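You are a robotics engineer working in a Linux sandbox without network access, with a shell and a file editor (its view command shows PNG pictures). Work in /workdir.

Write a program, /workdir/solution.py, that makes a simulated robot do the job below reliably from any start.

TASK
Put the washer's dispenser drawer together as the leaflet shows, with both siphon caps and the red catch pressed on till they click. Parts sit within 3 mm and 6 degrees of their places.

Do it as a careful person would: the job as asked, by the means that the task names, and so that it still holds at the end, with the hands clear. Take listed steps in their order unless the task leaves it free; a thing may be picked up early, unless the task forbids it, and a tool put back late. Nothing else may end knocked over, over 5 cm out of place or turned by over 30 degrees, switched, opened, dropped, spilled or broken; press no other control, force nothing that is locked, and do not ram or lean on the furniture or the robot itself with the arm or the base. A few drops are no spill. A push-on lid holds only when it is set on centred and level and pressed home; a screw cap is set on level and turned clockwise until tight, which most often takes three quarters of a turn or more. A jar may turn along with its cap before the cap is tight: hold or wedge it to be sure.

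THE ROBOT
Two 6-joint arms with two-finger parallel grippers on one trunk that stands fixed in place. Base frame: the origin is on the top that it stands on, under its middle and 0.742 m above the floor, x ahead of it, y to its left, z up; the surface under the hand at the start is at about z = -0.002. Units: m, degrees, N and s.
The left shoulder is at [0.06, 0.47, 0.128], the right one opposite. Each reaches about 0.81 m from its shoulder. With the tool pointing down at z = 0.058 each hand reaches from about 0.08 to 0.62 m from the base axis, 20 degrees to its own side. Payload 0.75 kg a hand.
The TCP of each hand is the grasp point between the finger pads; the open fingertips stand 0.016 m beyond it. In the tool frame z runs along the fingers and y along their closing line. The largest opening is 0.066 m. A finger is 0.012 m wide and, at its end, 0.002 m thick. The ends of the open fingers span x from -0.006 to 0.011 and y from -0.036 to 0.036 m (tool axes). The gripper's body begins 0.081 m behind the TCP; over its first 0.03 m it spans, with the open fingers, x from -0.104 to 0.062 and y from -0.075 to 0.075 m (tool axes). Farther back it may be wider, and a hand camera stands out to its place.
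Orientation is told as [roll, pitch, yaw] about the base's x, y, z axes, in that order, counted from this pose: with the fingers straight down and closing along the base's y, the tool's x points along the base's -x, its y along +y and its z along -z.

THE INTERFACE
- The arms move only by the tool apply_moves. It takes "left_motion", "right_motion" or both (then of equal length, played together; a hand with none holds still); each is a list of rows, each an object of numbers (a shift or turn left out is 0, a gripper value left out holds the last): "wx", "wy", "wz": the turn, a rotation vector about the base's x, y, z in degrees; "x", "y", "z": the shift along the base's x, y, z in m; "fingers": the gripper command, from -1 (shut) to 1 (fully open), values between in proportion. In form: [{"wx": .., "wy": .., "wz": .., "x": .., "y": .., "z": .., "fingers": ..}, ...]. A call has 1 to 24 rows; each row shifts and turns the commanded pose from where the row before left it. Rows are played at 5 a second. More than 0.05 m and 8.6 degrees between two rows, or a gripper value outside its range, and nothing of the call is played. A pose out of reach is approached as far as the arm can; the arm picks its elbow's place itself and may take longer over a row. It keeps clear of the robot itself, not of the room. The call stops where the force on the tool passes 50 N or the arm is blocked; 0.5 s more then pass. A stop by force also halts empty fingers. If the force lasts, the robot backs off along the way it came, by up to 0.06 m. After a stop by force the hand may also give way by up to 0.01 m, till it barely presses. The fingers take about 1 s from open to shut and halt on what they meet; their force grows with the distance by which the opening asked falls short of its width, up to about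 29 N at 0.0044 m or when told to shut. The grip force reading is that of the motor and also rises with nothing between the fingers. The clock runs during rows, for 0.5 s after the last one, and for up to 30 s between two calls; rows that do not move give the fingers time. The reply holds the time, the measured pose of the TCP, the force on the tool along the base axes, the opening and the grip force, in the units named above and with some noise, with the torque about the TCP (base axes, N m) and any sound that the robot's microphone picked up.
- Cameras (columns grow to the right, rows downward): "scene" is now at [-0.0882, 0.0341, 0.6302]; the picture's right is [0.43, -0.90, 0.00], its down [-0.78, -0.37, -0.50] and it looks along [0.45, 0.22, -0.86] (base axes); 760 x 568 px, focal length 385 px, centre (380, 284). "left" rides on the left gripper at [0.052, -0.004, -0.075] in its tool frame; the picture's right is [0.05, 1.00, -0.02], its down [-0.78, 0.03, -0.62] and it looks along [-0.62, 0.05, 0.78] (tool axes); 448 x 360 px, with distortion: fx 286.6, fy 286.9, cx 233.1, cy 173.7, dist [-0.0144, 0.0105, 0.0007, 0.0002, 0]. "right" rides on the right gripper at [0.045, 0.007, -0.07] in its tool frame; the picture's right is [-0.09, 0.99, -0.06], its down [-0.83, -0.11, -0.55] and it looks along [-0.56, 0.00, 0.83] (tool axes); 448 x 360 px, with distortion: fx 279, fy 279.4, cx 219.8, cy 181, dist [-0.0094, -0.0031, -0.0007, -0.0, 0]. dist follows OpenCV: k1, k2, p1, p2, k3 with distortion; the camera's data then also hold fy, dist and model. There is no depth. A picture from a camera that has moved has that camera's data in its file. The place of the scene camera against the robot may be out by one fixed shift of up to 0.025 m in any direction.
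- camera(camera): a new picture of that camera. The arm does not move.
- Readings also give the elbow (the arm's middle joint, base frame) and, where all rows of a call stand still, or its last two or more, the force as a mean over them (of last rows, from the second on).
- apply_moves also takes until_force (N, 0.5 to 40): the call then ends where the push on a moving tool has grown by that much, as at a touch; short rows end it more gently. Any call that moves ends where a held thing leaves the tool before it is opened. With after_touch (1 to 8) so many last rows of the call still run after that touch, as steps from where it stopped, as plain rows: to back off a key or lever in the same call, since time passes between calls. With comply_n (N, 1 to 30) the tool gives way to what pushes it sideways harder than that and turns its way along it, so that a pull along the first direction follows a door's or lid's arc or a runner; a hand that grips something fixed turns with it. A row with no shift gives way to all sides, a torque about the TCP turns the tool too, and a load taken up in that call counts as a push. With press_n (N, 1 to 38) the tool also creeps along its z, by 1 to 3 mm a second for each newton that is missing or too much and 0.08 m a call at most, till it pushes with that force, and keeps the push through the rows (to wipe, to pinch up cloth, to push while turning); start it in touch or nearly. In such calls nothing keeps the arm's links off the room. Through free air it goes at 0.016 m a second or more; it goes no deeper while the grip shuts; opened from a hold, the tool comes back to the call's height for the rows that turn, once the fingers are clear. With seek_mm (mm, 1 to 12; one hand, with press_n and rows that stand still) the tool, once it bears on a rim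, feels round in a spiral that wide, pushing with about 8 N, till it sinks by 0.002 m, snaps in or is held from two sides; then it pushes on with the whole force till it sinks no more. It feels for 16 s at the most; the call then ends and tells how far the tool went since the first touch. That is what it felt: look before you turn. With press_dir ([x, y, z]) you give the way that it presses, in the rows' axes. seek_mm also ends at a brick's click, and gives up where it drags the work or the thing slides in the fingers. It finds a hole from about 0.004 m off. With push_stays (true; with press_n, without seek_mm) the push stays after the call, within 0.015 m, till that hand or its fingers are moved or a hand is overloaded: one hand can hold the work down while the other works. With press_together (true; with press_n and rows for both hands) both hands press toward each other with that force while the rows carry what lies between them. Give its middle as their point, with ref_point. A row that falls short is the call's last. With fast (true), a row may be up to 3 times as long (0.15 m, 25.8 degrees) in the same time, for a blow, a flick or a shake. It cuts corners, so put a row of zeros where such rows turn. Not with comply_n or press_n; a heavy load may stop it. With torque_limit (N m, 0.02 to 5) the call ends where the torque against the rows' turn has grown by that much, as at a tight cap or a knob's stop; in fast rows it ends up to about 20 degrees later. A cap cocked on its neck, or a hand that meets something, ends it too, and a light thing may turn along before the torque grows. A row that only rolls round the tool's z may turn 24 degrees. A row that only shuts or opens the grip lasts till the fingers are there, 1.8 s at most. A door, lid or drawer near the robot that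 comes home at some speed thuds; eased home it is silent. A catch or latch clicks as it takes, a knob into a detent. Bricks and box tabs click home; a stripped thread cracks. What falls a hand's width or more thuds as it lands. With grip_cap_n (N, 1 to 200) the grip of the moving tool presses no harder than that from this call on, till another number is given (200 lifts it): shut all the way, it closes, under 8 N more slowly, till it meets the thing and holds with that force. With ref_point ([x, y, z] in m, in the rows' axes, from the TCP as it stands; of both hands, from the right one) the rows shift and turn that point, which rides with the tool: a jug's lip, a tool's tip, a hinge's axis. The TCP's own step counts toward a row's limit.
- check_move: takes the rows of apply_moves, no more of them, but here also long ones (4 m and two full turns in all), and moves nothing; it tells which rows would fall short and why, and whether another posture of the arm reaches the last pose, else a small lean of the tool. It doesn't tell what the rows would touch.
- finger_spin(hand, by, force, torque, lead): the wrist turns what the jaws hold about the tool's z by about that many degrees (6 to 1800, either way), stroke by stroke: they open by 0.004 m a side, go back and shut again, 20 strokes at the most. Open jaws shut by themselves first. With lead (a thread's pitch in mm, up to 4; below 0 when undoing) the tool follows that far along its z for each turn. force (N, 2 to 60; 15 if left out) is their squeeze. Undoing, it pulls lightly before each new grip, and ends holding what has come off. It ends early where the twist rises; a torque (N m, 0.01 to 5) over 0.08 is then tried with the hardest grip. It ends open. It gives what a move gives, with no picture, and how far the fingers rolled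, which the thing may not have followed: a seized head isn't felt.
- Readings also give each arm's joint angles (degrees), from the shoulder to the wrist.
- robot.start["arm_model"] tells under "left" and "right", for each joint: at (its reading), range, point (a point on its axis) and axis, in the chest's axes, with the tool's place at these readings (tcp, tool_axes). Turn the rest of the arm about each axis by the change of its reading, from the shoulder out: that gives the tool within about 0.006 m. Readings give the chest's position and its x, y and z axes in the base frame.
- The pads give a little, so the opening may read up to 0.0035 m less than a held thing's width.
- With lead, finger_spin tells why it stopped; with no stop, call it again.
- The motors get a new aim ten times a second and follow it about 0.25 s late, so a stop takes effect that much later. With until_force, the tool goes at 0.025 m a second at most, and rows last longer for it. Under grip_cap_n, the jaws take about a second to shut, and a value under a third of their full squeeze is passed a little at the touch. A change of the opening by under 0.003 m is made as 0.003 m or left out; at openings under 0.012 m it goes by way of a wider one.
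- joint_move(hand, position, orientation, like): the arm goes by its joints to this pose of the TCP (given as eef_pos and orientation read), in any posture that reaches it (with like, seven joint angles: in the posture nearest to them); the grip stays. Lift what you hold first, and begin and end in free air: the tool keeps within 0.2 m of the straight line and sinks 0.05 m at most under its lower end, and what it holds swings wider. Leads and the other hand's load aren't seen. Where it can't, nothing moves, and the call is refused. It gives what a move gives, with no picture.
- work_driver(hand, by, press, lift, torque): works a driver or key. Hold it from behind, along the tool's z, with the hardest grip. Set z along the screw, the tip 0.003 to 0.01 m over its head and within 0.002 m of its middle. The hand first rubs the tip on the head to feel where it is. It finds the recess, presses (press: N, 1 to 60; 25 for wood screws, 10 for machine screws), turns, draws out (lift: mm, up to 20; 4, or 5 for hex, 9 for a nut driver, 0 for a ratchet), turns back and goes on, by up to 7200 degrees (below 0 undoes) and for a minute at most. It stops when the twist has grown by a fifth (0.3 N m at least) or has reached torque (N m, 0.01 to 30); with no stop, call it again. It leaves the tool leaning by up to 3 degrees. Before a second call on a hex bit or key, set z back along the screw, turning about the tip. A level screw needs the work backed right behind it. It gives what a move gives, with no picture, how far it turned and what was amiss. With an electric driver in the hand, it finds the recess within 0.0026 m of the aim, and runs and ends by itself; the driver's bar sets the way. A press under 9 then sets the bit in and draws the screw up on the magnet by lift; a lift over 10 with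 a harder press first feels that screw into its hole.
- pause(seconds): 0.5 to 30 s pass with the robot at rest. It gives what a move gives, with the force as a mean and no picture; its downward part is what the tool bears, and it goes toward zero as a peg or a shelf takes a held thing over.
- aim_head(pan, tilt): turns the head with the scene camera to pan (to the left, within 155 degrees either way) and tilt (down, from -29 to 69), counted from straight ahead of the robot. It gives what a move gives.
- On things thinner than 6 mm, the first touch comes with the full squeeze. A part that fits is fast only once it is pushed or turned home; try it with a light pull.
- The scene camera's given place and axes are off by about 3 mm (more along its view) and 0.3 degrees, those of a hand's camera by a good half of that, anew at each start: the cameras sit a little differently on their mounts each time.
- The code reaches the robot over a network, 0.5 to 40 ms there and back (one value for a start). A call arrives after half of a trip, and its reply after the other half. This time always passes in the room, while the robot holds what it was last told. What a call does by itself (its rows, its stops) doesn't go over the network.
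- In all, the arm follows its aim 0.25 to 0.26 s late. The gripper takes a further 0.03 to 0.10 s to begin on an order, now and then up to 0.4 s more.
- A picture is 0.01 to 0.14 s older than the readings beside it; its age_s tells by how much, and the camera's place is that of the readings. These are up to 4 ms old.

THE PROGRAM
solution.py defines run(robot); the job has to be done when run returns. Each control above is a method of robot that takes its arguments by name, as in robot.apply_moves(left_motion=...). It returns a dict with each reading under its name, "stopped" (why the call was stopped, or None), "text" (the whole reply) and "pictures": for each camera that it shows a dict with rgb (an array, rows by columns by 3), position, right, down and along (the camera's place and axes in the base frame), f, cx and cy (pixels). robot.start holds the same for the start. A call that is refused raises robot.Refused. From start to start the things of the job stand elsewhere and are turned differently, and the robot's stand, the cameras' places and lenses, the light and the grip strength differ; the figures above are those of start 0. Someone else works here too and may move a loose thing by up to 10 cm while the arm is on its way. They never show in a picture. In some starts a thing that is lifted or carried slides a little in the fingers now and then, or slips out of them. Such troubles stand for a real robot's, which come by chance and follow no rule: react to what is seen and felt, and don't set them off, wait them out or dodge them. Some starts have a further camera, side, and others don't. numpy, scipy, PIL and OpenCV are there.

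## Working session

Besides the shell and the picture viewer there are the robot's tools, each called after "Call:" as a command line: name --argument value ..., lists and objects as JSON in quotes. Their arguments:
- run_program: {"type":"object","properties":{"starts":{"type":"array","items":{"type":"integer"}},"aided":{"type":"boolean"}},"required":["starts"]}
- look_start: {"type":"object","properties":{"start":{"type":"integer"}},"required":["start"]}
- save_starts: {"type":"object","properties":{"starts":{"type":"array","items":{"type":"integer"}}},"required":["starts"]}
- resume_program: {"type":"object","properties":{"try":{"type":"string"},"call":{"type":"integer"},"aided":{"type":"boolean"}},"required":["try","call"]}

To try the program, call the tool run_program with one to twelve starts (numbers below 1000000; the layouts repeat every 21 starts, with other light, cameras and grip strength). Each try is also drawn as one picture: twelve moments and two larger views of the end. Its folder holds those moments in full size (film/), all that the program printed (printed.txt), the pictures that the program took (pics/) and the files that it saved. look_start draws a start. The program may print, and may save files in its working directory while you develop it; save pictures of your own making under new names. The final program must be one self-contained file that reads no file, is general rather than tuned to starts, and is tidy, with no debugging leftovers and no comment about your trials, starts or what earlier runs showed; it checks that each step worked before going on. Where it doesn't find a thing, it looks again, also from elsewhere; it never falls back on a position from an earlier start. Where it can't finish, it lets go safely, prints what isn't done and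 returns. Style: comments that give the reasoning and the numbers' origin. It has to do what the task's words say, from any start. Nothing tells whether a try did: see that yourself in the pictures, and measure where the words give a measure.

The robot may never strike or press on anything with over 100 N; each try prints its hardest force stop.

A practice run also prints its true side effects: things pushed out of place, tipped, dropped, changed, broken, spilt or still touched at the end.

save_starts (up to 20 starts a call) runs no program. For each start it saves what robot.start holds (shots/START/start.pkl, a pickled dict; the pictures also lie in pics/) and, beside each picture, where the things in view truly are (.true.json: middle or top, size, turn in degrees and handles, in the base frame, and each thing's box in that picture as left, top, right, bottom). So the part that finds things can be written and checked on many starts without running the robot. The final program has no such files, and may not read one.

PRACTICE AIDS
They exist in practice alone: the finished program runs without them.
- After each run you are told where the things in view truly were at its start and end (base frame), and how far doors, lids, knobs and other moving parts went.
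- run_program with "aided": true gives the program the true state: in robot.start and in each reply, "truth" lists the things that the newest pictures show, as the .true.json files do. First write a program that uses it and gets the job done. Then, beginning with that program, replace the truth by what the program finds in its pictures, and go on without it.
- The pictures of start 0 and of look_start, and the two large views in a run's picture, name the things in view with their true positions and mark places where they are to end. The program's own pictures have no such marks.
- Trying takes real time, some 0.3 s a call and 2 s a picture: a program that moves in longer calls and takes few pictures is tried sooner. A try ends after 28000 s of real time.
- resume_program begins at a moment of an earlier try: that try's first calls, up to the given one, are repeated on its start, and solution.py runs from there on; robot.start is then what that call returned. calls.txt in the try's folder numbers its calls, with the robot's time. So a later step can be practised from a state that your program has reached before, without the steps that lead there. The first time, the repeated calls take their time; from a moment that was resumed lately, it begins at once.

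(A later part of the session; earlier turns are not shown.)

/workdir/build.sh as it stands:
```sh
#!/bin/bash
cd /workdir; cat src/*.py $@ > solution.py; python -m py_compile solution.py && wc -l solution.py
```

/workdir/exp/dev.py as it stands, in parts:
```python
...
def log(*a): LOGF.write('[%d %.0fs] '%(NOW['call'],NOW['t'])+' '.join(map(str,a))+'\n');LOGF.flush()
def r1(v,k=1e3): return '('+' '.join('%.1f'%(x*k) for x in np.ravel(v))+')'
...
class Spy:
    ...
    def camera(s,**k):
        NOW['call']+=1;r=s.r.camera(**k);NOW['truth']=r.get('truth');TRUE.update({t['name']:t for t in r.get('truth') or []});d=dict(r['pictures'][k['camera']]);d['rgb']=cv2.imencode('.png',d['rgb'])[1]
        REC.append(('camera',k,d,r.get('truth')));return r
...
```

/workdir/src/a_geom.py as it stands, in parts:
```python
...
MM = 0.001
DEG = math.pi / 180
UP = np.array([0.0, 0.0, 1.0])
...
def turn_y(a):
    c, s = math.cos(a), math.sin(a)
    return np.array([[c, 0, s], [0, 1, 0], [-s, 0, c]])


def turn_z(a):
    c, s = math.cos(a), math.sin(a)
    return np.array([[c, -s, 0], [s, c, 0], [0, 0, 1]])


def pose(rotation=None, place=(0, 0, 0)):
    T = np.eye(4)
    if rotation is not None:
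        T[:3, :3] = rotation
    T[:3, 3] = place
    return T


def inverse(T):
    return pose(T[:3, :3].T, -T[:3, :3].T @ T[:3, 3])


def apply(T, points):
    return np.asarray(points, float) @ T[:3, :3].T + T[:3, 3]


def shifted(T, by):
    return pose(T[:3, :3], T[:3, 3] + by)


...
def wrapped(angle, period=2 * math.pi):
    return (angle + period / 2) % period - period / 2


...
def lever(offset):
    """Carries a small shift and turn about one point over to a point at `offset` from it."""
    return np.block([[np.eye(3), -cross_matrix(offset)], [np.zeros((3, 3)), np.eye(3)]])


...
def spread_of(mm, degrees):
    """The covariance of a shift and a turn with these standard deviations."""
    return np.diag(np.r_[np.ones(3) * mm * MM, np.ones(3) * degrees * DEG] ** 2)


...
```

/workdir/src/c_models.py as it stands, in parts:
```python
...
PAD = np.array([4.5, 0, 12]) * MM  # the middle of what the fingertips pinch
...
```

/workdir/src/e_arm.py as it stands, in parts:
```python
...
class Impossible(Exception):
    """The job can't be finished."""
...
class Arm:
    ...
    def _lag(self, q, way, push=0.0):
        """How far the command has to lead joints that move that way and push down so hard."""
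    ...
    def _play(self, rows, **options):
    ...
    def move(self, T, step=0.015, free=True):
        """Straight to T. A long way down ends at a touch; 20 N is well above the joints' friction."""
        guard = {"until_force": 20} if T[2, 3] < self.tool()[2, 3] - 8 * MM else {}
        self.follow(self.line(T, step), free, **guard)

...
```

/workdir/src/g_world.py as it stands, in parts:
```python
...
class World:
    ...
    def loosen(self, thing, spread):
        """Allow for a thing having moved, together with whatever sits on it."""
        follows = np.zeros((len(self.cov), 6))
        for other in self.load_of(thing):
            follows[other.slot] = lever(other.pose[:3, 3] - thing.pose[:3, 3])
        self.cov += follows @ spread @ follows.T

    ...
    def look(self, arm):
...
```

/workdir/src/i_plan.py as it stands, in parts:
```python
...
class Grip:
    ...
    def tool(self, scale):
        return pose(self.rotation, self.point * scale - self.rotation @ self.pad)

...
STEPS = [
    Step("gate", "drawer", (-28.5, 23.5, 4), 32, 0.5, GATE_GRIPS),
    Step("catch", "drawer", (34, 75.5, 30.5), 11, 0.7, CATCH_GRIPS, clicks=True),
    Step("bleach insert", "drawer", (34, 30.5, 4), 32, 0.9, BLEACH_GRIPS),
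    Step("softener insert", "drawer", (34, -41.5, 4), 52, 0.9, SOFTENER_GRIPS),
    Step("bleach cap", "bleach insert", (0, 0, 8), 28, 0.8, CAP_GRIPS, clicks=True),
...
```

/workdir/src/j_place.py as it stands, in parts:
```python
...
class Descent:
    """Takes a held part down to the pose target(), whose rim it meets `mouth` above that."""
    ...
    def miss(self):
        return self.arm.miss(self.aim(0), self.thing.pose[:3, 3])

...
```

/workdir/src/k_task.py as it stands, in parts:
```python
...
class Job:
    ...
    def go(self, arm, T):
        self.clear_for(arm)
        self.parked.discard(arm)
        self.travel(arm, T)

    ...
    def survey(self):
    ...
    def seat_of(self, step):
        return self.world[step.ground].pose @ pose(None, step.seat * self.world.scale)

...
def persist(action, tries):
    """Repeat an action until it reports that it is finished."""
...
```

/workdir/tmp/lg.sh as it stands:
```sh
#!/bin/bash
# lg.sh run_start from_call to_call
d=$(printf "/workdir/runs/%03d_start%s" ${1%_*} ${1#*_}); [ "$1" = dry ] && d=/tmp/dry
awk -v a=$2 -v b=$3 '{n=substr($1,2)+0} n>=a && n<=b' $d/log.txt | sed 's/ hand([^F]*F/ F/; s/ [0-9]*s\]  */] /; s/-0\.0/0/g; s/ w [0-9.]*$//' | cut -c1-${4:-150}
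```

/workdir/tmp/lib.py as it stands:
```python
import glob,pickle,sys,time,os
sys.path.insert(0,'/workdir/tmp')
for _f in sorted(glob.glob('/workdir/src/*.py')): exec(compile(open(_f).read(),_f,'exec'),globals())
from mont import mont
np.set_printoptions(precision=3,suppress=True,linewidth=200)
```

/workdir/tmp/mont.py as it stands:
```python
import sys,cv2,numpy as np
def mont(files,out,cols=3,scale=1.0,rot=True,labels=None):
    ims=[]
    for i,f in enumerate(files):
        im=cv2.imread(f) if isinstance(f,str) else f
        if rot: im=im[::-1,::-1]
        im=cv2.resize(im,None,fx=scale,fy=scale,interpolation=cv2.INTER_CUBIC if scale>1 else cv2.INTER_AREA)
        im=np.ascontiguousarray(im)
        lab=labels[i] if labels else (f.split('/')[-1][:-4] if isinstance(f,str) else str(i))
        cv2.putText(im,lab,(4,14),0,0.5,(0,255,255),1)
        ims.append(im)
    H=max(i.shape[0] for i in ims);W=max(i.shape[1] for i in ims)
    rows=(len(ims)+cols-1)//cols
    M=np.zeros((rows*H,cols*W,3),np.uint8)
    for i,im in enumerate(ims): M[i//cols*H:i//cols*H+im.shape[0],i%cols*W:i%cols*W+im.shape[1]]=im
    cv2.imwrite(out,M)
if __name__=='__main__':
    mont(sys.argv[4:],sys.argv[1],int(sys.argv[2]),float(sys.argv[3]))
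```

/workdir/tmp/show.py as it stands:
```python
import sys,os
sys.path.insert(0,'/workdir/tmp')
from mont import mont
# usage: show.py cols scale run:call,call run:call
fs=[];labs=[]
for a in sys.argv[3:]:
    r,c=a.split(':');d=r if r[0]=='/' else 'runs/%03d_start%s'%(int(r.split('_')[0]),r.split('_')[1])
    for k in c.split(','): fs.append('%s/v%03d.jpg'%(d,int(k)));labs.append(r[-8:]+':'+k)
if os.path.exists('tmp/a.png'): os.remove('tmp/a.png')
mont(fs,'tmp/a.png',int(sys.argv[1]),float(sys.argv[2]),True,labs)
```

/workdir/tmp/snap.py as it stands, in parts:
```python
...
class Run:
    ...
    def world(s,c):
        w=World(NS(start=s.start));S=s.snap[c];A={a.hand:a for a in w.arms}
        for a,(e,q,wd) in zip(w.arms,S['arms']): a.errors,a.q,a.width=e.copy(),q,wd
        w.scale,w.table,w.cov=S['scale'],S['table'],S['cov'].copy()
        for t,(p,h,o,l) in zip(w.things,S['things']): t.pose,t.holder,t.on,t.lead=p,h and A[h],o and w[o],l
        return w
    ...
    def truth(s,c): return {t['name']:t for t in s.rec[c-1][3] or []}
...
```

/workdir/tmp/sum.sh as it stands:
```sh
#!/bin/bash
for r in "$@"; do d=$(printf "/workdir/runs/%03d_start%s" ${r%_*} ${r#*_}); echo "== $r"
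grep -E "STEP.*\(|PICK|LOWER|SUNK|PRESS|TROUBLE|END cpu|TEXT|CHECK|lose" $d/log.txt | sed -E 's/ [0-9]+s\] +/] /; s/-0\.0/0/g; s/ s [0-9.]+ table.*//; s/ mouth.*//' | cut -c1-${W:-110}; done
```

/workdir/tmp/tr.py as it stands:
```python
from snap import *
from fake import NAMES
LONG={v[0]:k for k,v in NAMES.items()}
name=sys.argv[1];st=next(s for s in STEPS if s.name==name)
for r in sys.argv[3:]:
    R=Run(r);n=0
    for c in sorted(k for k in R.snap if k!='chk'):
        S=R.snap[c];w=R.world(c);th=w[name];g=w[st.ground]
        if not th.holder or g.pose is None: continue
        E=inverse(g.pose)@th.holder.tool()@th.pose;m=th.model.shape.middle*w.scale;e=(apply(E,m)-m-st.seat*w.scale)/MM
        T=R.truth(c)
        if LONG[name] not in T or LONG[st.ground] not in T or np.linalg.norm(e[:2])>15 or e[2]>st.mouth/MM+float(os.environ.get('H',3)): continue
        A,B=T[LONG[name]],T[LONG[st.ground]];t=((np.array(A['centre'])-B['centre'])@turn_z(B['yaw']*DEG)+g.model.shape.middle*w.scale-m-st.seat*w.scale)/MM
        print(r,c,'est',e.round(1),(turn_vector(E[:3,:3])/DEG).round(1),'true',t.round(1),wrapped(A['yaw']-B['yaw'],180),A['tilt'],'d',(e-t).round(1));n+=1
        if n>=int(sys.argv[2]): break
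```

```bash
cd /workdir && export OMP_NUM_THREADS=1 OPENBLAS_NUM_THREADS=1; for r in 12_0 12_7 13_2 13_3 13_8 13_13 13_17 13_19; do tmp/sum.sh $r | awk '/==/{print} /PICK fascia/{f=1} f' | head -20; done
```

```text
== 12_0
[462] PICK fascia right lean 34 at (299.9 -130.3 30.8) lead 3.3
[474] LOWER fascia to (194.4 137.1 0.5)
[499] SUNK False (0.9 1.8 52.8)
[521] SUNK False (0.3 -0.6 50.2)
[550] SUNK True (1.2 2.3 -1.6)
[554] STEP fascia (0.8 1.0 -1.6)(0.0 0.6 0.1)
[557] END cpu 42
== 12_7
[417] PICK fascia left lean 0 at (389.8 76.2 25.8) lead 3.9
[429] LOWER fascia to (94.0 176.6 -4.8)
[441] SUNK False (0.7 -2.8 54.4)
[473] SUNK True (0.9 -1.8 -0.3)
[477] STEP fascia (1.0 0.2 -0.4)(0.3 -0.4 -0.1)
[479] END cpu 34
== 13_2
[390] PICK fascia left lean 0 at (205.8 -20.0 29.3) lead 3.2
[402] LOWER fascia to (170.9 229.4 -3.1)
[422] SUNK False (1.4 -3.6 53.6)
[445] SUNK False (-0.4 -2.8 54.4)
[473] SUNK False (0.9 -2.5 45.0)
[481] SUNK False (0.6 -1.7 54.6)
[501] SUNK False (1.0 -3.6 45.6)
[526] SUNK False (0.8 -2.9 45.2)
[552] SUNK False (1.5 -2.4 47.7)
[572] SUNK False (0.2 -0.6 54.3)
[598] SUNK False (0.3 -1.0 45.8)
[599] TROUBLE the fascia doesn't go in
[599] LOWER fascia to (420.0 470.4 -5.8)
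[608] SUNK True (0.2 0.1 1.6)
[612] PICK fascia left lean 0 at (419.5 470.0 29.1) lead 3.2
[616] TROUBLE the fascia isn't where it was
[619] PICK fascia left lean 0 at (419.9 470.2 29.2) lead 3.2
[622] TROUBLE the fascia isn't where it was
[625] PICK fascia left lean 0 at (420.0 470.3 29.3) lead 3.2
== 13_3
[404] PICK fascia right lean 0 at (228.7 -203.9 24.4) lead 1.9
[416] LOWER fascia to (114.3 -7.8 -8.6)
[421] SUNK True (-0.7 -0.8 3.5)
[427] PICK fascia left lean 0 at (114.4 -9.6 26.9) lead 3.3
[439] LOWER fascia to (-27.0 160.8 -5.7)
[451] SUNK False (-0.1 -0.7 44.8)
[468] SUNK False (-0.9 -1.0 44.6)
[481] SUNK False (-0.6 -1.0 44.7)
[490] SUNK False (-0.3 -0.9 53.1)
[504] SUNK False (-0.1 -1.0 47.5)
[521] SUNK False (-1.0 -2.1 51.4)
[548] SUNK False (-0.6 -3.5 43.1)
[563] SUNK False (-0.7 -2.4 52.3)
[587] SUNK False (-0.4 -0.9 47.0)
[588] TROUBLE the fascia doesn't go in
[588] LOWER fascia to (276.0 182.4 -8.3)
[596] SUNK True (1.2 -1.6 0.3)
[600] PICK fascia left lean 0 at (276.9 180.6 25.1) lead 3.3
[613] LOWER fascia to (-27.7 159.9 -5.8)
== 13_8
[407] PICK fascia right lean 0 at (155.1 -119.9 34.0) lead 1.9
[419] LOWER fascia to (130.4 -0.2 -1.1)
[427] SUNK True (0.8 1.5 -0.1)
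[433] PICK fascia left lean 34 at (131.6 2.3 33.9) lead 4.0
[445] LOWER fascia to (479.3 134.0 1.6)
[469] SUNK False (0.8 -0.9 54.9)
[496] SUNK False (1.4 -0.9 45.7)
[532] SUNK True (2.1 -0.5 1.0)
[536] STEP fascia (1.5 -0.3 2.0)(0.5 0.2 0.0)
[539] END cpu 38
== 13_13
[449] PICK fascia left lean 12 at (376.1 -27.4 29.3) lead 3.3
[462] LOWER fascia to (112.4 222.1 -3.4)
[477] SUNK False (2.0 0.4 46.0)
[488] SUNK False (-1.8 -1.3 49.9)
[502] SUNK False (2.3 -0.6 45.6)
[527] SUNK False (-1.7 -1.1 47.2)
[541] SUNK False (2.2 -2.3 49.7)
[568] SUNK False (-0.3 0.5 47.9)
[584] SUNK False (4.3 -0.3 43.2)
[597] SUNK False (1.0 0.1 54.6)
[613] SUNK False (0.4 -1.1 49.2)
[614] TROUBLE the fascia doesn't go in
[614] LOWER fascia to (347.6 254.2 -6.4)
[624] SUNK True (2.8 -2.8 0.5)
[628] PICK fascia left lean 0 at (349.8 252.0 28.7) lead 3.3
[640] LOWER fascia to (113.2 222.5 -3.4)
[661] SUNK False (2.0 -1.2 44.5)
[672] SUNK False (-0.5 -0.8 50.3)
[685] SUNK False (2.8 -1.2 48.5)
== 13_17
[492] PICK fascia right lean 0 at (128.1 -292.1 34.5) lead 1.4
[495] TROUBLE the fascia isn't where it was
[498] PICK fascia right lean 0 at (128.2 -292.0 34.5) lead 2.4
[510] LOWER fascia to (129.6 0.0 -2.3)
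[517] SUNK True (0.2 2.0 1.7)
[523] PICK fascia left lean 0 at (129.2 1.6 34.8) lead 3.3
[535] LOWER fascia to (373.2 158.0 1.1)
[558] SUNK False (2.0 0.1 56.6)
[572] SUNK False (0.9 -1.1 58.4)
[582] SUNK False (1.1 -1.1 58.0)
[592] SUNK False (1.8 -1.0 58.3)
[601] SUNK False (0.6 -2.1 58.5)
[610] SUNK False (0.2 -0.8 58.7)
[620] SUNK False (1.3 -0.8 58.7)
[628] SUNK False (1.0 -0.5 59.0)
[639] SUNK False (1.6 -0.9 58.2)
[640] TROUBLE the fascia doesn't go in
[640] LOWER fascia to (419.8 470.4 -2.2)
[647] SUNK True (2.7 -0.3 3.5)
== 13_19
[374] PICK fascia right lean 24 at (486.6 -21.5 26.6) lead 0.7
[387] LOWER fascia to (133.7 52.2 -6.8)
[397] SUNK True (-0.2 4.4 1.4)
[404] PICK fascia left lean 0 at (134.0 55.8 27.6) lead 3.2
[416] LOWER fascia to (214.9 28.1 -4.3)
[438] SUNK False (-0.3 -0.9 43.7)
[459] SUNK False (0.3 -0.5 46.3)
[484] SUNK False (-0.9 -1.1 43.3)
[510] SUNK False (1.7 -0.6 45.4)
[535] SUNK False (0.3 -0.6 45.7)
[552] SUNK False (1.3 -1.4 46.2)
[574] SUNK False (0.8 -0.8 46.3)
[601] SUNK False (0.6 -0.8 43.5)
[615] SUNK False (0.8 -1.3 46.4)
[616] TROUBLE the fascia doesn't go in
[616] LOWER fascia to (348.0 254.4 -7.0)
[624] SUNK True (-0.9 0.0 0.2)
[628] PICK fascia left lean 0 at (347.4 254.0 25.1) lead 3.2
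[641] LOWER fascia to (216.0 29.3 -4.4)
```

```bash
cd /workdir && export OMP_NUM_THREADS=1 OPENBLAS_NUM_THREADS=1; tmp/lg.sh 13_19 404 460; ls runs/013_start19/v4*.jpg | tr '\n' ' '
```

```text
[404] PICK fascia left lean 0 at (134.0 55.8 27.6) lead 3.2 s 0.971 table -6.8 expect
[405] (1.0 -0.3 -46.8)(0 0.4 0.4) F (-1.1 7.0 -0.7)
[406] (2.0 -0.8 -46.8)(0.1 0.5 0.1) F (-0.5 4.7 -0.2)
[407] look l drawer 0.90/678/1 fascia 0.82/417/2 sI 0.81/276/0 sC 0.82/62/2 
[408] (0.3 0.5 -25.1)(-0.1 0.3 -0.2) F (0.2 -1.6 2.4)
[409] look l drawer 0.90/622/1 fascia 0.84/474/2 sI 0.77/291/0 
[410] (0.1 0.1 -15.3)(0.0 0.4 -0.3) F (0.5 -0.9 3.7)
[411] (0.0 0 -7.8)(-0.1 -0.2 0.1) F (0.7 -0.8 3.3)
[412] (1.1 -0.5 -2.7)(0.0 -0.2 -0.2) F (1.0 -0.9 2.6)
[413] (0.6 -0.9 -1.5)(-0.2 0.2 -0.1) F (0.7 -7.4 0.7)
[414] (0.4 -0.7 -1.0)(-0.2 0.2 -0.2) F (1.1 -6.1 1.6)
[415] in hand (0.4 0.0 -1.0)(0.0 0.2 0.0) F (-0.4 -0.4 -5.0)
[416] look l fascia 0.82/386/1 drawer 0.80/572/2 sI 0.70/252/0 
[416] LOWER fascia to (214.9 28.1 -4.3) mouth 51.4
[419] (-0.6 -0.6 75.1)(0 0.2 0.3) F (0.8 -0.5 2.0)
[420] look l fascia 0.92/289/1 sI 0.91/190/2 bI 0.95/207/0 sC 0.73/68/2 bC 0.68/105/1 
[421] (0.6 0 61.6)(0.1 0.2 0.0) F (0.7 -2.1 3.8)
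[422] look l fascia 0.93/290/0 drawer 0.53/128/17 sI 0.91/202/1 bI 0.95/154/2 sC 0.73/66/1 bC 0.72/93/1 
[423] (-0.1 1.3 60.0)(0.3 0.1 0.1) F (-1.8 5.3 -0.6)
[424] (0.2 0.5 56.6)(0.1 0.0 0.1) F (0.6 -1.0 2.5)
[425] (-0.5 1.6 53.9)(0.2 0.1 0.1) F (0.4 -1.2 2.6)
[426] (-1.0 2.0 57.0)(0.2 0.1 0) F (-0.8 0.4 -4.9)
[427] (0 0.5 56.1)(0.1 0.0 0.1) F (3.3 -8.9 -0.7)
[428] (-0.3 1.2 54.5)(0.2 0.1 0.1) F (-0.1 -0.8 2.6)
[429] (0.2 -0.2 58.5)(0.1 0.0 0) F (-0.4 -0.5 -4.0)
[430] (-0.5 1.0 53.9)(0.1 0.1 0) F (0.6 -0.4 2.6)
[431] (0.1 -0.3 60.2)(0 0.1 0) F (0.7 -0.4 -4.5)
[432] (0.2 -0.2 55.1)(0 -0.1 0) F (1.0 -0.8 2.2)
[432] sink
[433] (-0.1 0.0 53.0)(0 0.0 0) F (0.7 -1.0 2.8)
[434] (0.2 0.0 49.5)(0 -0.1 -0.1) F (1.1 -1.5 2.3)
[435] (0.3 -0.3 46.6)(-0.1 -0.1 -0.1) F (0.7 -1.7 4.5)
[436] look l fascia 0.93/292/1 sI 0.91/222/0 bI 0.96/86/1 sC 0.62/50/1 bC 0.78/62/0 
[437] (0.4 0.9 43.8)(-0.1 0.2 -0.2) F (-0.3 -0.5 4.3)
[438] (0.3 1.1 43.7)(0.0 0.1 -0.4) F (-0.4 -0.6 9.3)
[438] SUNK False (-0.3 -0.9 43.7)
[439] (0.1 0.6 71.3)(0.0 0.1 -0.3) F (0.1 -0.6 -5.1)
[440] look l fascia 0.92/293/1 sI 0.91/200/0 bI 0.95/197/0 sC 0.74/71/1 bC 0.75/107/1 
[441] (-0.4 0 60.7)(-0.1 0.1 0.2) F (0.2 -1.5 2.3)
[442] look l fascia 0.93/293/0 sI 0.91/205/0 bI 0.94/126/0 sC 0.70/62/1 bC 0.76/94/1 
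[443] (-0.3 0.2 56.4)(-0.2 0 -0.1) F (-0.9 -1.3 2.4)
[444] (0.7 0.5 54.6)(0.3 0 0.2) F (3.0 -9.4 0.7)
[445] (-0.1 0.3 58.3)(0.1 0.1 -0.1) F (-2.3 6.1 -2.4)
[446] (-0.4 0 54.6)(0 0.1 0.3) F (0.5 -1.4 2.0)
[447] (1.0 -0.1 58.6)(0 -0.2 0) F (-0.5 -0.3 -3.0)
[448] (-0.3 -0.7 56.4)(-0.2 0.2 0.1) F (1.6 -0.2 1.8)
[449] (0.6 -0.3 51.4)(-0.2 -0.2 0.1) F (-1.9 5.3 -0.6)
[450] (-1.1 0.4 58.4)(0 0.3 -0.1) F (-0.1 0.1 -4.2)
[451] (-1.1 0.4 56.8)(0.1 0.3 -0.1) F (2.1 -4.1 1.6)
[452] (0.8 0.3 53.8)(0.2 0 0.1) F (0.0 -0.1 2.0)
[453] (0.1 0.3 57.9)(0 0 -0.3) F (-0.5 2.9 -4.5)
[454] (0.0 0.3 54.9)(0 0 0) F (0.3 -0.8 2.9)
[454] sink
[455] (-0.1 0.2 51.3)(0.1 0.1 -0.1) F (1.2 -2.2 2.5)
[456] (-0.2 0.5 48.0)(0 0 -0.1) F (0.5 -0.8 2.0)
[457] (0.4 0.1 46.6)(0 0 -0.1) F (3.2 -7.5 3.3)
[458] look l fascia 0.93/290/1 sI 0.91/222/0 bI 0.97/87/0 sC 0.64/53/0 bC 0.78/62/0 
[459] (-0.3 0.6 46.3)(0.3 0.1 -0.3) F (1.8 -3.4 11.3)
[459] SUNK False (0.3 -0.5 46.3)
[460] (-0.3 0.0 71.9)(0.2 0.2 -0.1) F (0.0 -0.2 -3.5)
runs/013_start19/v401.jpg runs/013_start19/v407.jpg runs/013_start19/v409.jpg runs/013_start19/v416.jpg runs/013_start19/v420.jpg runs/013_start19/v422.jpg runs/013_start19/v436.jpg runs/013_start19/v440.jpg runs/013_start19/v442.jpg runs/013_start19/v458.jpg runs/013_start19/v461.jpg runs/013_start19/v463.jpg runs/013_start19/v482.jpg runs/013_start19/v486.jpg runs/013_start19/v488.jpg 
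```

```bash
cd /workdir && python tmp/show.py 2 0.8 13_19:401,407,422,436
```

```text
(no output)
```

View /workdir/tmp/a.png

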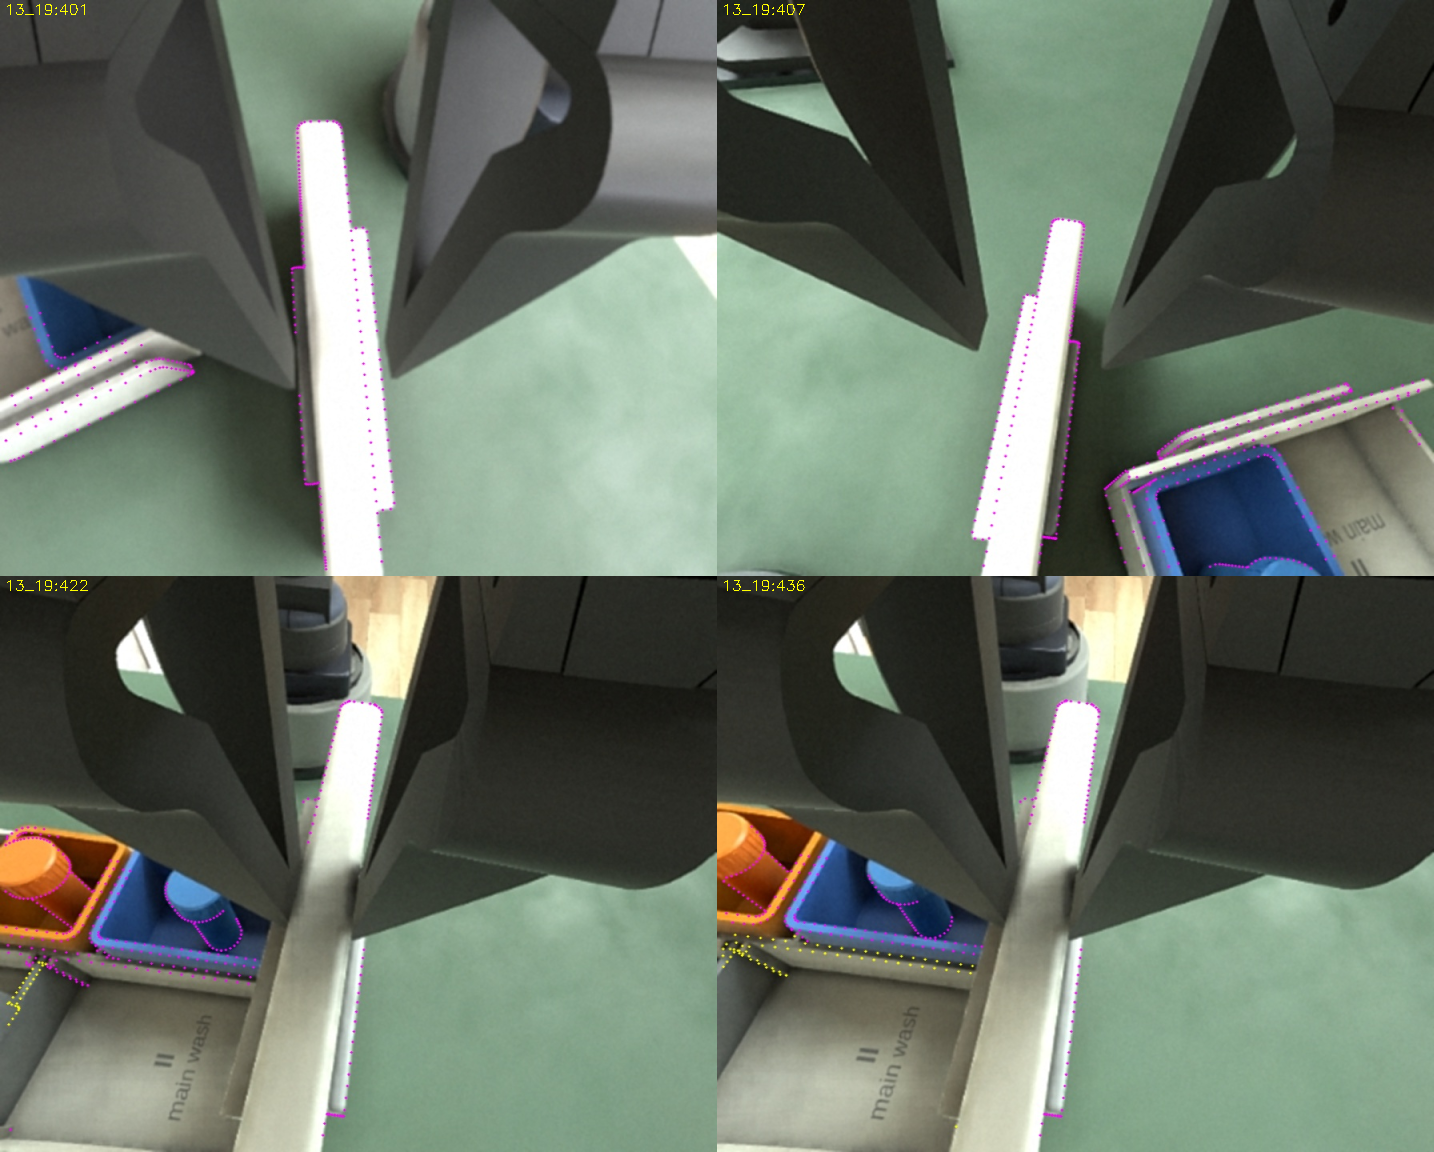

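```bash
cd /workdir && export OMP_NUM_THREADS=1 OPENBLAS_NUM_THREADS=1; grep -l seek_mm exp/* 2>/dev/null; ls exp; for r in 13_19 13_3 13_8 12_0 12_7; do H=-3 python tmp/tr.py fascia 12 $r; done 2>&1 | cut -c1-140
```

```text
body.py
dev.py
fingers.py
joints.py
survey0.py
views.py
13_19 436 est [ 0.3 -0.2 46.6] [-0.1 -0.1 -0.1] true [-1.1 -0.6 47.1] 0.0 2 d [ 1.4  0.4 -0.5]
13_19 458 est [ 0.4  0.1 46.6] [-0.  -0.  -0.1] true [-1.1 -0.6 46.1] 0.0 2 d [1.5 0.7 0.5]
13_19 482 est [-0.  -0.5 46.7] [ 0.2  0.2 -0.1] true [-2.  -1.7 46.1] 0.0 2 d [1.9 1.1 0.6]
13_19 509 est [-0.2  0.7 46.7] [-0.  -0.1 -0.1] true [-2.1 -0.7 47.1] 0.0 2 d [ 1.9  1.3 -0.4]
13_19 534 est [ 0.2 -0.8 45.8] [ 0.   0.2 -0.2] true [-2.  -1.7 46.1] 0.0 1 d [ 2.2  0.9 -0.3]
13_19 551 est [ 0.4  1.1 46.3] [ 0.2  0.1 -0.5] true [ 0.  -1.4 46.1] 0.0 1 d [0.4 2.5 0.2]
13_19 572 est [-1.3  0.9 49.3] [0.3 0.3 0.2] true [-2.  -1.7 48.1] 1.0 1 d [0.6 2.6 1.2]
13_19 598 est [ 0.1  2.2 46.3] [-0.1  0.  -0. ] true [-0.1 -0.4 45.1] 0.0 0 d [0.1 2.7 1.2]
13_19 600 est [-0.6  2.  43.6] [ 0.1  0.2 -0.1] true [-1.1 -0.5 43.1] 0.0 0 d [0.5 2.6 0.4]
13_19 612 est [ 0.2 -1.5 48.1] [-0. -0.  0.] true [-0.6 -4.5 47.1] 0.0 0 d [0.8 3.  1. ]
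13_19 614 est [-0.  -1.7 46.5] [-0.1  0.1 -0.1] true [-0.6 -4.5 45.1] 0.0 0 d [0.6 2.8 1.4]
13_19 667 est [-0.  -0.5 46.3] [ 0.  -0.1  0. ] true [-1.8 -2.7 47.1] 0.0 2 d [ 1.8  2.2 -0.9]
13_3 449 est [-0.2 -0.  48. ] [ 0.1 -0.3 -0. ] true [-0.8 -1.  47.2] 0.0 1 d [0.6 1.  0.8]
13_3 466 est [-0.2 -0.  46.6] [-0.   0.2 -0. ] true [-1.8 -1.1 45.2] 0.0 2 d [1.6 1.1 1.4]
13_3 479 est [ 0.5  0.2 45.7] [0.1 0.1 0.1] true [-0.9 -0.  44.2] 0.0 1 d [1.5 0.2 1.5]
13_3 503 est [ 0.1 -0.6 47.6] [0.1 0.  0.1] true [-0.8 -1.  46.2] 0.0 1 d [0.9 0.4 1.4]
13_3 544 est [-0.4 -0.  47.3] [-0.   0.2 -0.1] true [-1.9 -0.1 47.2] 0.0 3 d [1.5 0.1 0.1]
13_3 547 est [ 1.8  0.  43.3] [-0.1 -0.5 -0. ] true [ 1.   0.3 44.2] 0.0 2 d [ 0.8 -0.3 -0.9]
13_3 586 est [-0.2 -1.7 47.1] [-0.  -0.   0.1] true [-3.3 -2.1 47.2] -1.0 2 d [ 3.1  0.4 -0.1]
13_3 627 est [ 0.2 -0.1 48. ] [-0.1  0.1  0.3] true [-1.5 -0.8 47.2] 0.0 2 d [1.7 0.7 0.8]
13_3 654 est [-0.1 -0.  45.5] [-0.2 -0.2 -0.1] true [-1.6  0.2 44.2] -1.0 1 d [ 1.5 -0.2  1.3]
13_3 656 est [ 0.5  0.  44.5] [-0.1 -0.3  0. ] true [-1.5 -0.8 43.2] 0.0 1 d [2.  0.8 1.3]
13_3 689 est [-0.1 -1.  47.8] [ 0.  -0.  -0.2] true [-1.5 -0.8 46.2] 0.0 1 d [ 1.4 -0.2  1.6]
13_3 701 est [ 0.7 -0.3 45.3] [-0.1 -0.  -0.2] true [-0.5 -0.7 43.2] -1.0 1 d [1.2 0.4 2.1]
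13_8 493 est [-0.1 -1.1 45.8] [-0.2 -0.9 -0.5] true [-1.7 -0.4 44.7] -1.0 0 d [ 1.5 -0.7  1.1]
13_8 495 est [ 0.5 -1.1 45.8] [-0.3 -0.8 -0.4] true [-1.7 -0.4 44.7] 0.0 0 d [ 2.1 -0.7  1.1]
13_8 511 est [-0.7 -0.1 49.9] [-0.1  0.3  0.2] true [-1.2  0.5 49.7] 0.0 1 d [ 0.5 -0.6  0.2]
13_8 514 est [-0.   0.3 45.9] [-0.2 -0.1  0.1] true [-1.2  0.5 45.7] 0.0 1 d [ 1.2 -0.2  0.2]
13_8 516 est [ 0.3 -0.3 45.7] [-0.1 -0.6 -0.4] true [-1.2  0.5 44.7] 0.0 1 d [ 1.5 -0.8  1. ]
12_0 532 est [ 0.7  0.1 45.2] [-0.3  0.2  0. ] true [ 0.1 -0.5 45.8] 0.0 1 d [ 0.7  0.6 -0.6]
12_7 457 est [-0.9  0.4 48.4] [0.2 0.1 0.1] true [-0.  -0.3 46.6] 0.0 1 d [-0.9  0.6  1.9]
```

```bash
cd /workdir/tmp && export OMP_NUM_THREADS=1 OPENBLAS_NUM_THREADS=1; cat > t1.py <<'E'
from snap import *
for r,a,b in (('13_19',400,442),('13_3',425,450),('13_2',390,425),('13_13',449,480)):
  R=Run(r)
  for c in sorted(k for k in R.snap if k!='chk' and a<=k<=b):
    T=R.truth(c);w=R.world(c);th=w['fascia'];P=th.holder.tool()@th.pose if th.holder else th.pose
    t=T.get('fascia panel')
    if t: print(r,c,{k:v for k,v in t.items() if k in('size','tilt','yaw','centre')},(apply(P,th.model.shape.middle*w.scale)*1e3-np.array(t['centre'])*1e3).round(1),(P[2,:2]/DEG).round(1),bool(th.holder))
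print(t)
E
python t1.py
```

```text
13_19 401 {'centre': [0.132, 0.055, 0.027], 'size': [0.145, 0.025, 0.067], 'yaw': 61.0, 'tilt': 0} [1.7 0.7 0.7] [1.2 0.5] False
13_19 407 {'centre': [0.132, 0.055, 0.027], 'size': [0.145, 0.025, 0.067], 'yaw': 61.0, 'tilt': 0} [2.  0.8 0.6] [-0.3 -0.5] False
13_19 409 {'centre': [0.132, 0.055, 0.027], 'size': [0.145, 0.025, 0.067], 'yaw': 61.0, 'tilt': 0} [1.9 0.7 0.5] [ 0.2 -0.5] False
13_19 416 {'centre': [0.133, 0.054, 0.062], 'size': [0.145, 0.025, 0.067], 'yaw': 61.0, 'tilt': 0} [1.4 0.6 0.4] [ 0.4 -0.4] True
13_19 420 {'centre': [0.215, 0.029, 0.105], 'size': [0.145, 0.025, 0.067], 'yaw': 174.0, 'tilt': 2} [ 0.8  0.2 -1.1] [-0.   0.1] True
13_19 422 {'centre': [0.214, 0.029, 0.092], 'size': [0.145, 0.025, 0.067], 'yaw': 174.0, 'tilt': 2} [ 0.5 -0.1 -1.6] [-0.1  0.3] True
13_19 436 {'centre': [0.215, 0.029, 0.077], 'size': [0.145, 0.025, 0.067], 'yaw': 173.0, 'tilt': 2} [ 0.  -0.1 -1.6] [0.2 0.1] True
13_19 440 {'centre': [0.214, 0.028, 0.101], 'size': [0.145, 0.025, 0.067], 'yaw': 173.0, 'tilt': 2} [ 1.1  0.2 -0.9] [0.  0.2] True
13_19 442 {'centre': [0.215, 0.029, 0.091], 'size': [0.145, 0.025, 0.067], 'yaw': 173.0, 'tilt': 2} [ 0.9 -0.3 -1.5] [0.  0.1] True
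13_3 425 {'centre': [0.121, -0.012, 0.024], 'size': [0.144, 0.025, 0.066], 'yaw': -61.0, 'tilt': 0} [-7.6  3.3  3.7] [ 0.1 -0.1] False
13_3 430 {'centre': [0.121, -0.012, 0.024], 'size': [0.144, 0.025, 0.066], 'yaw': -61.0, 'tilt': 0} [-6.6  2.4  2.9] [ 0.1 -0.7] False
13_3 432 {'centre': [0.121, -0.012, 0.024], 'size': [0.144, 0.025, 0.066], 'yaw': -61.0, 'tilt': 0} [-6.5  2.7  2.6] [ 0.4 -0.6] False
13_3 439 {'centre': [0.121, -0.012, 0.057], 'size': [0.144, 0.025, 0.066], 'yaw': -61.0, 'tilt': 0} [-6.3  3.2  3. ] [ 0.9 -0.7] True
13_3 442 {'centre': [-0.018, 0.159, 0.099], 'size': [0.144, 0.025, 0.066], 'yaw': -99.0, 'tilt': 2} [-9.   1.3  2.2] [-0.2 -0. ] True
13_3 444 {'centre': [-0.019, 0.16, 0.086], 'size': [0.144, 0.025, 0.066], 'yaw': -99.0, 'tilt': 2} [-8.7  1.3  2.3] [-0.2 -0.1] True
13_3 449 {'centre': [-0.019, 0.16, 0.073], 'size': [0.144, 0.025, 0.066], 'yaw': -99.0, 'tilt': 1} [-8.4  1.4  2.1] [0.2 0.1] True
13_2 390 {'centre': [0.208, -0.021, 0.028], 'size': [0.15, 0.026, 0.069], 'yaw': -122.0, 'tilt': 0} [-2.2  1.   1.2] [-0.1  0. ] False
13_2 393 {'centre': [0.208, -0.021, 0.028], 'size': [0.15, 0.026, 0.069], 'yaw': -122.0, 'tilt': 0} [-2.2  1.   1.3] [-0.1 -0. ] False
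13_2 395 {'centre': [0.208, -0.021, 0.028], 'size': [0.15, 0.026, 0.069], 'yaw': -122.0, 'tilt': 0} [-2.2  1.   1.3] [-0.1 -0.1] False
13_2 402 {'centre': [0.208, -0.021, 0.063], 'size': [0.15, 0.026, 0.069], 'yaw': -122.0, 'tilt': 0} [-2.6  1.3  0.7] [-0.2 -0.1] True
13_2 404 {'centre': [0.172, 0.229, 0.107], 'size': [0.15, 0.026, 0.069], 'yaw': 163.0, 'tilt': 1} [-2.5  1.3  1.6] [-0. -0.] True
13_2 406 {'centre': [0.175, 0.23, 0.093], 'size': [0.15, 0.026, 0.069], 'yaw': 164.0, 'tilt': 1} [-3.2  0.7  1. ] [-0.2 -0.1] True
13_2 421 {'centre': [0.174, 0.227, 0.084], 'size': [0.15, 0.026, 0.069], 'yaw': 164.0, 'tilt': 1} [-2.5  1.   1.1] [-0.3  0.1] True
13_2 424 {'centre': [0.174, 0.225, 0.102], 'size': [0.15, 0.026, 0.069], 'yaw': 164.0, 'tilt': 1} [-2.3  2.   0.5] [-0.7  0.6] True
13_13 449 {'centre': [0.372, -0.027, 0.028], 'size': [0.154, 0.027, 0.071], 'yaw': 84.0, 'tilt': 0} [ 4.2 -0.4  1.3] [ 0.  -0.3] False
13_13 453 {'centre': [0.372, -0.027, 0.028], 'size': [0.154, 0.027, 0.071], 'yaw': 84.0, 'tilt': 0} [ 4.1 -0.4  1.3] [ 0.  -0.3] False
13_13 455 {'centre': [0.372, -0.027, 0.028], 'size': [0.154, 0.027, 0.071], 'yaw': 84.0, 'tilt': 0} [ 4.2 -0.4  1.3] [ 0.  -0.3] False
13_13 462 {'centre': [0.373, -0.027, 0.062], 'size': [0.154, 0.027, 0.071], 'yaw': 84.0, 'tilt': 0} [ 4.  -1.   1.3] [-0.3 -0.9] True
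13_13 466 {'centre': [0.114, 0.227, 0.103], 'size': [0.154, 0.027, 0.071], 'yaw': -164.0, 'tilt': 5} [ 0.8 -2.3  7. ] [-0.3 -0.6] True
13_13 468 {'centre': [0.111, 0.224, 0.094], 'size': [0.154, 0.027, 0.071], 'yaw': -164.0, 'tilt': 1} [ 3.3 -1.6  2.4] [ 0.  -0.3] True
13_13 475 {'centre': [0.11, 0.224, 0.081], 'size': [0.154, 0.027, 0.071], 'yaw': -164.0, 'tilt': 1} [ 3.3 -1.1  1.2] [ 0.1 -0.1] True
13_13 479 {'centre': [0.112, 0.225, 0.104], 'size': [0.154, 0.027, 0.071], 'yaw': -164.0, 'tilt': 0} [ 3.3 -0.9  0.9] [-0.   0.1] True
{'name': 'fascia panel', 'centre': [0.112, 0.225, 0.104], 'size': [0.154, 0.027, 0.071], 'yaw': -164.0, 'tilt': 0, 'foot_top_z': [0.068, 0.14]}
```

```bash
cd /workdir/tmp && export OMP_NUM_THREADS=1 OPENBLAS_NUM_THREADS=1; cat > t1.py <<'E'
from snap import *
for r,a,b in (('13_19',409,442),('13_3',432,450),('13_2',395,425),('13_17',528,560),('12_7',420,440),('13_8',438,460),('12_0',465,490)):
  R=Run(r);o=[]
  for c in sorted(k for k in R.snap if k!='chk' and a<=k<=b):
    T=R.truth(c);w=R.world(c);th=w['fascia'];P=th.holder.tool()@th.pose if th.holder else th.pose
    t=T.get('fascia panel')
    if t: o.append('%d: t%d ext+%.0f'%(c,t['tilt'],(np.ptp(t['foot_top_z'])-t['size'][2])*1e3 if 'foot_top_z' in t else -9)+' dr(%.1f %.1f)'%tuple(w['drawer'].pose[2,:2]/DEG))
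  print(r,' | '.join(o))
E
python t1.py
```

```text
13_19 409: t0 ext+0 dr(0.1 0.2) | 416: t0 ext+0 dr(0.1 0.2) | 420: t2 ext+5 dr(0.1 0.2) | 422: t2 ext+6 dr(0.1 0.2) | 436: t2 ext+5 dr(0.1 0.2) | 440: t2 ext+5 dr(0.1 0.2) | 442: t2 ext+4 dr(0.1 0.2)
13_3 432: t0 ext+1 dr(-0.1 0.0) | 439: t0 ext+1 dr(-0.1 0.0) | 442: t2 ext+4 dr(-0.1 0.0) | 444: t2 ext+4 dr(-0.1 0.0) | 449: t1 ext+3 dr(-0.1 0.0)
13_2 395: t0 ext+0 dr(-0.0 -0.1) | 402: t0 ext+0 dr(-0.1 -0.1) | 404: t1 ext+1 dr(-0.1 -0.1) | 406: t1 ext+1 dr(-0.1 -0.1) | 421: t1 ext+1 dr(-0.1 -0.1) | 424: t1 ext+1 dr(-0.1 -0.1)
13_17 528: t0 ext+0 dr(0.1 -0.1) | 535: t1 ext+2 dr(0.1 -0.1) | 537: t0 ext+0 dr(0.1 -0.1) | 539: t0 ext+1 dr(0.1 -0.1) | 557: t1 ext+1 dr(0.1 -0.1) | 560: t2 ext+5 dr(0.1 -0.1)
12_7 420: t0 ext+0 dr(-0.2 0.0) | 422: t0 ext+0 dr(-0.1 0.0) | 429: t1 ext+1 dr(-0.1 0.0) | 432: t1 ext+2 dr(-0.1 0.0) | 434: t1 ext+3 dr(-0.1 0.0) | 440: t1 ext+2 dr(-0.1 0.0)
13_8 438: t0 ext+1 dr(0.1 0.2) | 445: t0 ext+1 dr(0.1 0.2) | 449: t1 ext+2 dr(0.1 0.2) | 451: t0 ext+1 dr(0.1 0.1)
12_0 465: t0 ext+0 dr(-0.1 0.2) | 467: t0 ext+0 dr(-0.1 0.2) | 474: t0 ext+0 dr(-0.1 0.2) | 478: t7 ext+17 dr(-0.1 0.2) | 480: t0 ext+0 dr(-0.1 0.2)
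```

```bash
cd /workdir && cat > tmp/tries.py <<'E'
import sys,re,glob
for r in sys.argv[1:]:
  for d in sorted(glob.glob('/workdir/runs/%03d_start%s'%(int(r.split('_')[0]),(r.split('_')+['*'])[1]))):
    o=[]
    for l in open(d+'/log.txt'):
        c=l[1:].split()[0];sh=lambda n:''.join(x[0] for x in n.split()) if ' ' in n else n[:2]
        m=re.search(r'PICK (.*) (left|right) lean (-?\d+)',l)
        if m: o.append('%s%s:%s%s'%('| ' if not o or last!=m[1] else '',sh(m[1]),m[2][0].upper(),m[3]));last=m[1]
        elif 'LOWER' in l: stop='mouth 0.0' in l;o+=['stop']*stop
        elif 'SUNK' in l:
            if 'False' in l: o.append('x%.0f'%float(l.split()[-1][:-1]))
            elif not stop: o.append('in')
        elif 'PRESS' in l: o.append('P')
        elif 'snap' in l: o.append('snap')
        elif 'thud' in l: o.append('THUD@'+c)
        elif 'TROUBLE' in l: o.append('[%s %s]'%(c,' '.join(l.split('TROUBLE')[1].replace('the ','').split())[:26]))
        elif 'END cpu' in l: o.append('end '+c)
    print(d.split('/')[-1][4:].replace('start',''),' '.join(o))
E
python tmp/tries.py 12 13
```

```text
0 | ga:L0 in ga:L0 in | ca:L-90 stop ca:L35 snap in | bi:L0 in | si:L0 in | bc:L0 stop bc:L40 in P snap | sc:L-45 in P snap | fa:R34 x53 x50 in end 557
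7 | ga:L34 in | ca:L-110 stop ca:L35 snap in | bi:L0 in | si:L0 in | bc:L-90 [270 grip on bleach cap missed] bc:L-90 stop bc:L40 in P snap | sc:L40 in snap | fa:L0 x54 in end 479
1 | ga:L12 [53 gate has swivelled in fing] x18 in ga:L0 [96 gate isn't where it was] [150 gate hasn't been found yet] end 187
13 | ga:L0 in | ca:L90 [95 catch isn't where it was] ca:R63 stop ca:R40 in P snap | bi:L0 [223 stopped in row 7 (left han] bi:L0 in | si:L0 in | bc:L63 stop bc:L40 in snap | sc:L40 in snap | fa:L12 x46 x50 x46 x47 x50 x48 x43 x55 x49 [614 fascia doesn't go in] stop fa:L0 x44 x50 x48 x45 x49 x48 x45 x56 x50 [771 fascia doesn't go in] stop fa:L0 x44 x50 x50 x47 x49 x50 x49 x47 x50 [944 fascia doesn't go in] stop fa:L0 x48 x50 x50 x48 x48 x44 x49 x46 x50 [1092 fascia doesn't go in] stop fa:L0 x47 x50 x50 x50 x51 x50 x50 x57 x51 [1240 fascia doesn't go in] stop end 1255
15 | ga:L-34 in ga:L12 [92 gate isn't where it was] [141 gate hasn't been found yet] end 193
17 | ga:L0 in | ca:R75 stop ca:L40 [135 catch lies otherwise than ] ca:L90 stop [154 stopped in row 4 (left han] stop ca:L40 [169 catch lies otherwise than ] ca:L90 stop ca:L40 in P snap | bi:L0 in | si:R0 stop si:L0 in | bc:L90 stop bc:L40 snap in | sc:L45 snap in | fa:R0 [495 fascia isn't where it was] fa:R0 stop fa:L0 x57 x58 x58 x58 x58 x59 x59 x59 x58 [640 fascia doesn't go in] stop fa:L0 x44 x46 x48 [736 fascia has swivelled in fi] in end 776
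19 | ga:R0 in | ca:L90 stop ca:L35 in P snap | bi:L24 in | si:L12 in | bc:L-50 snap in | sc:L40 snap in | fa:R24 stop fa:L0 x44 x46 x43 x45 x46 x46 x46 x44 x46 [616 fascia doesn't go in] stop fa:L0 x45 x45 x44 x46 x46 x46 x47 in end 823
2 | ga:L0 in | ca:L35 snap in | bi:L0 in | si:L0 in | bc:L45 in P snap | sc:L40 in P snap | fa:L0 x54 x54 x45 x55 x46 x45 x48 x54 x46 [599 fascia doesn't go in] stop fa:L0 [616 fascia isn't where it was] fa:L0 [622 fascia isn't where it was] fa:L0 [628 fascia isn't where it was] fa:L0 [634 fascia isn't where it was] fa:L0 THUD@652 [652 stopped in row 6 (left han] [665 no grip takes fascia to it] [675 no grip takes fascia to it] [685 no grip takes fascia to it] end 686
3 | ga:L0 in | ca:R-90 stop ca:L40 [129 catch lies otherwise than ] ca:L90 stop ca:L40 [157 catch lies otherwise than ] ca:L40 in P snap | bi:L12 in | si:L0 in | bc:L35 snap in | sc:L45 in snap | fa:R0 stop fa:L0 x45 x45 x45 x53 x48 x51 x43 x52 x47 [588 fascia doesn't go in] stop fa:L0 x44 x44 x52 x53 x48 in fa:L0 x53 x54 x54 x54 x46 x54 x54 x54 x48 [848 fascia doesn't go in] stop fa:L0 x52 x52 x54 x53 x48 in fa:L0 x46 x56 x54 x53 x45 x55 x55 x55 x49 [1086 fascia doesn't go in] stop fa:L0 x53 x54 x54 x54 x45 x54 x54 x54 x48 [1209 fascia doesn't go in] stop end 1222
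8 | ga:L-24 in | ca:R40 stop ca:L0 in P snap | bi:L0 in | si:L-12 in | bc:L40 in snap | sc:L40 snap in | dr:L0 | fa:R0 stop fa:L34 x55 x46 in end 539
```

```bash
cd /workdir && cat > exp/fas.py <<'E'

def tlog(job,tag):
    T={t['name']:t for t in job.world.robot.camera(camera=job.carry.arm.hand).get('truth') or []}
    if 'fascia panel' in T and 'dispenser drawer' in T:
        A,B=T['fascia panel'],T['dispenser drawer'];s=job.world.scale
        e=((np.array(A['centre'])-B['centre'])@turn_z(B['yaw']*DEG))/MM-np.array((0,-100.2,9.7))*s
        log('   TRUE',tag,r1(e,1),'yaw',wrapped(A['yaw']-B['yaw'],360),'tilt',A['tilt'],'drawer',B['centre'],B['yaw'],B['tilt'])
def _run(robot):
    job=Job(robot);job.survey();step=STEPS[-1];w=job.world;th=w['fascia'];res=[]
    def insert(step,carry):
        arm=carry.arm;s=w.scale
        d=Descent(w,th,lambda:job.seat_of(step),step.mouth*s)
        job.go(arm,d.aim(d.mouth+.025))
        for method,ex,ey in [(m,*e) for e in((0,0),(1.5,1),(-1.5,-1),(1.5,-1),(-1.5,1)) for m in 'c']+[('s',1.5,0),('s',-1.5,0)]:
            log('TRIAL',method,ex,ey)
            ab=lever(th.pose[:3,3]-PAD);w.loosen(th,ab@spread_of(.2,(.2,2,.2))@ab.T)
            w.look(arm);arm.move(d.aim(d.mouth+.011));w.look(arm)
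            seat=job.seat_of(step)
            def aim(x,y,z,t): return seat@pose(turn_y(t*DEG),np.array([x+ex,y+ey,z*s])*MM)@inverse(th.pose)
            if method=='c':
                P=[(2.5,-2.5,56,0),(2.5,-2.5,50,0),(2.5,1.5,50,0),(2.5,2.2,45.5,7),(-2,2.6,45.5,7),(-3,3,41,0),(-3,3,38,0),(-3,3,35,0),(-3,3,32,0)]
                for p in P:
                    arm.move(aim(*p),.002,free=p[1]<0);tlog(job,p)
                    if arm.force[2]>9: break
            else:
                for p in [(0,-2.5,56,0),(0,-2.5,50,0),(0,1.5,50,0),(0,2,47,0)]: arm.move(aim(*p),.002,free=p[1]<0)
                tlog(job,'pre')
                try: arm._play([{}]*6,press_n=5,seek_mm=3,press_dir=[0,0,-1])
                except Trouble: pass
                arm.command=arm.chain.tool(arm.q+arm._lag(arm.q,np.zeros(6)));tlog(job,'seek')
            res.append('%s%.0f'%(method,d.miss()[2]/MM))
            w.loosen(w['drawer'],spread_of((3,3,0),(0,0,2)))
            arm.move(shifted(arm.tool(),(d.mouth+.025-d.miss()[2])*UP),.008,free=False)
        raise Impossible(str(res))
    job.insert=insert
    try: persist(functools.partial(job.advance,step),5)
    except Impossible as e: print(e)
E
./build.sh exp/dev.py exp/fas.py
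```

```text
2143 solution.py
```

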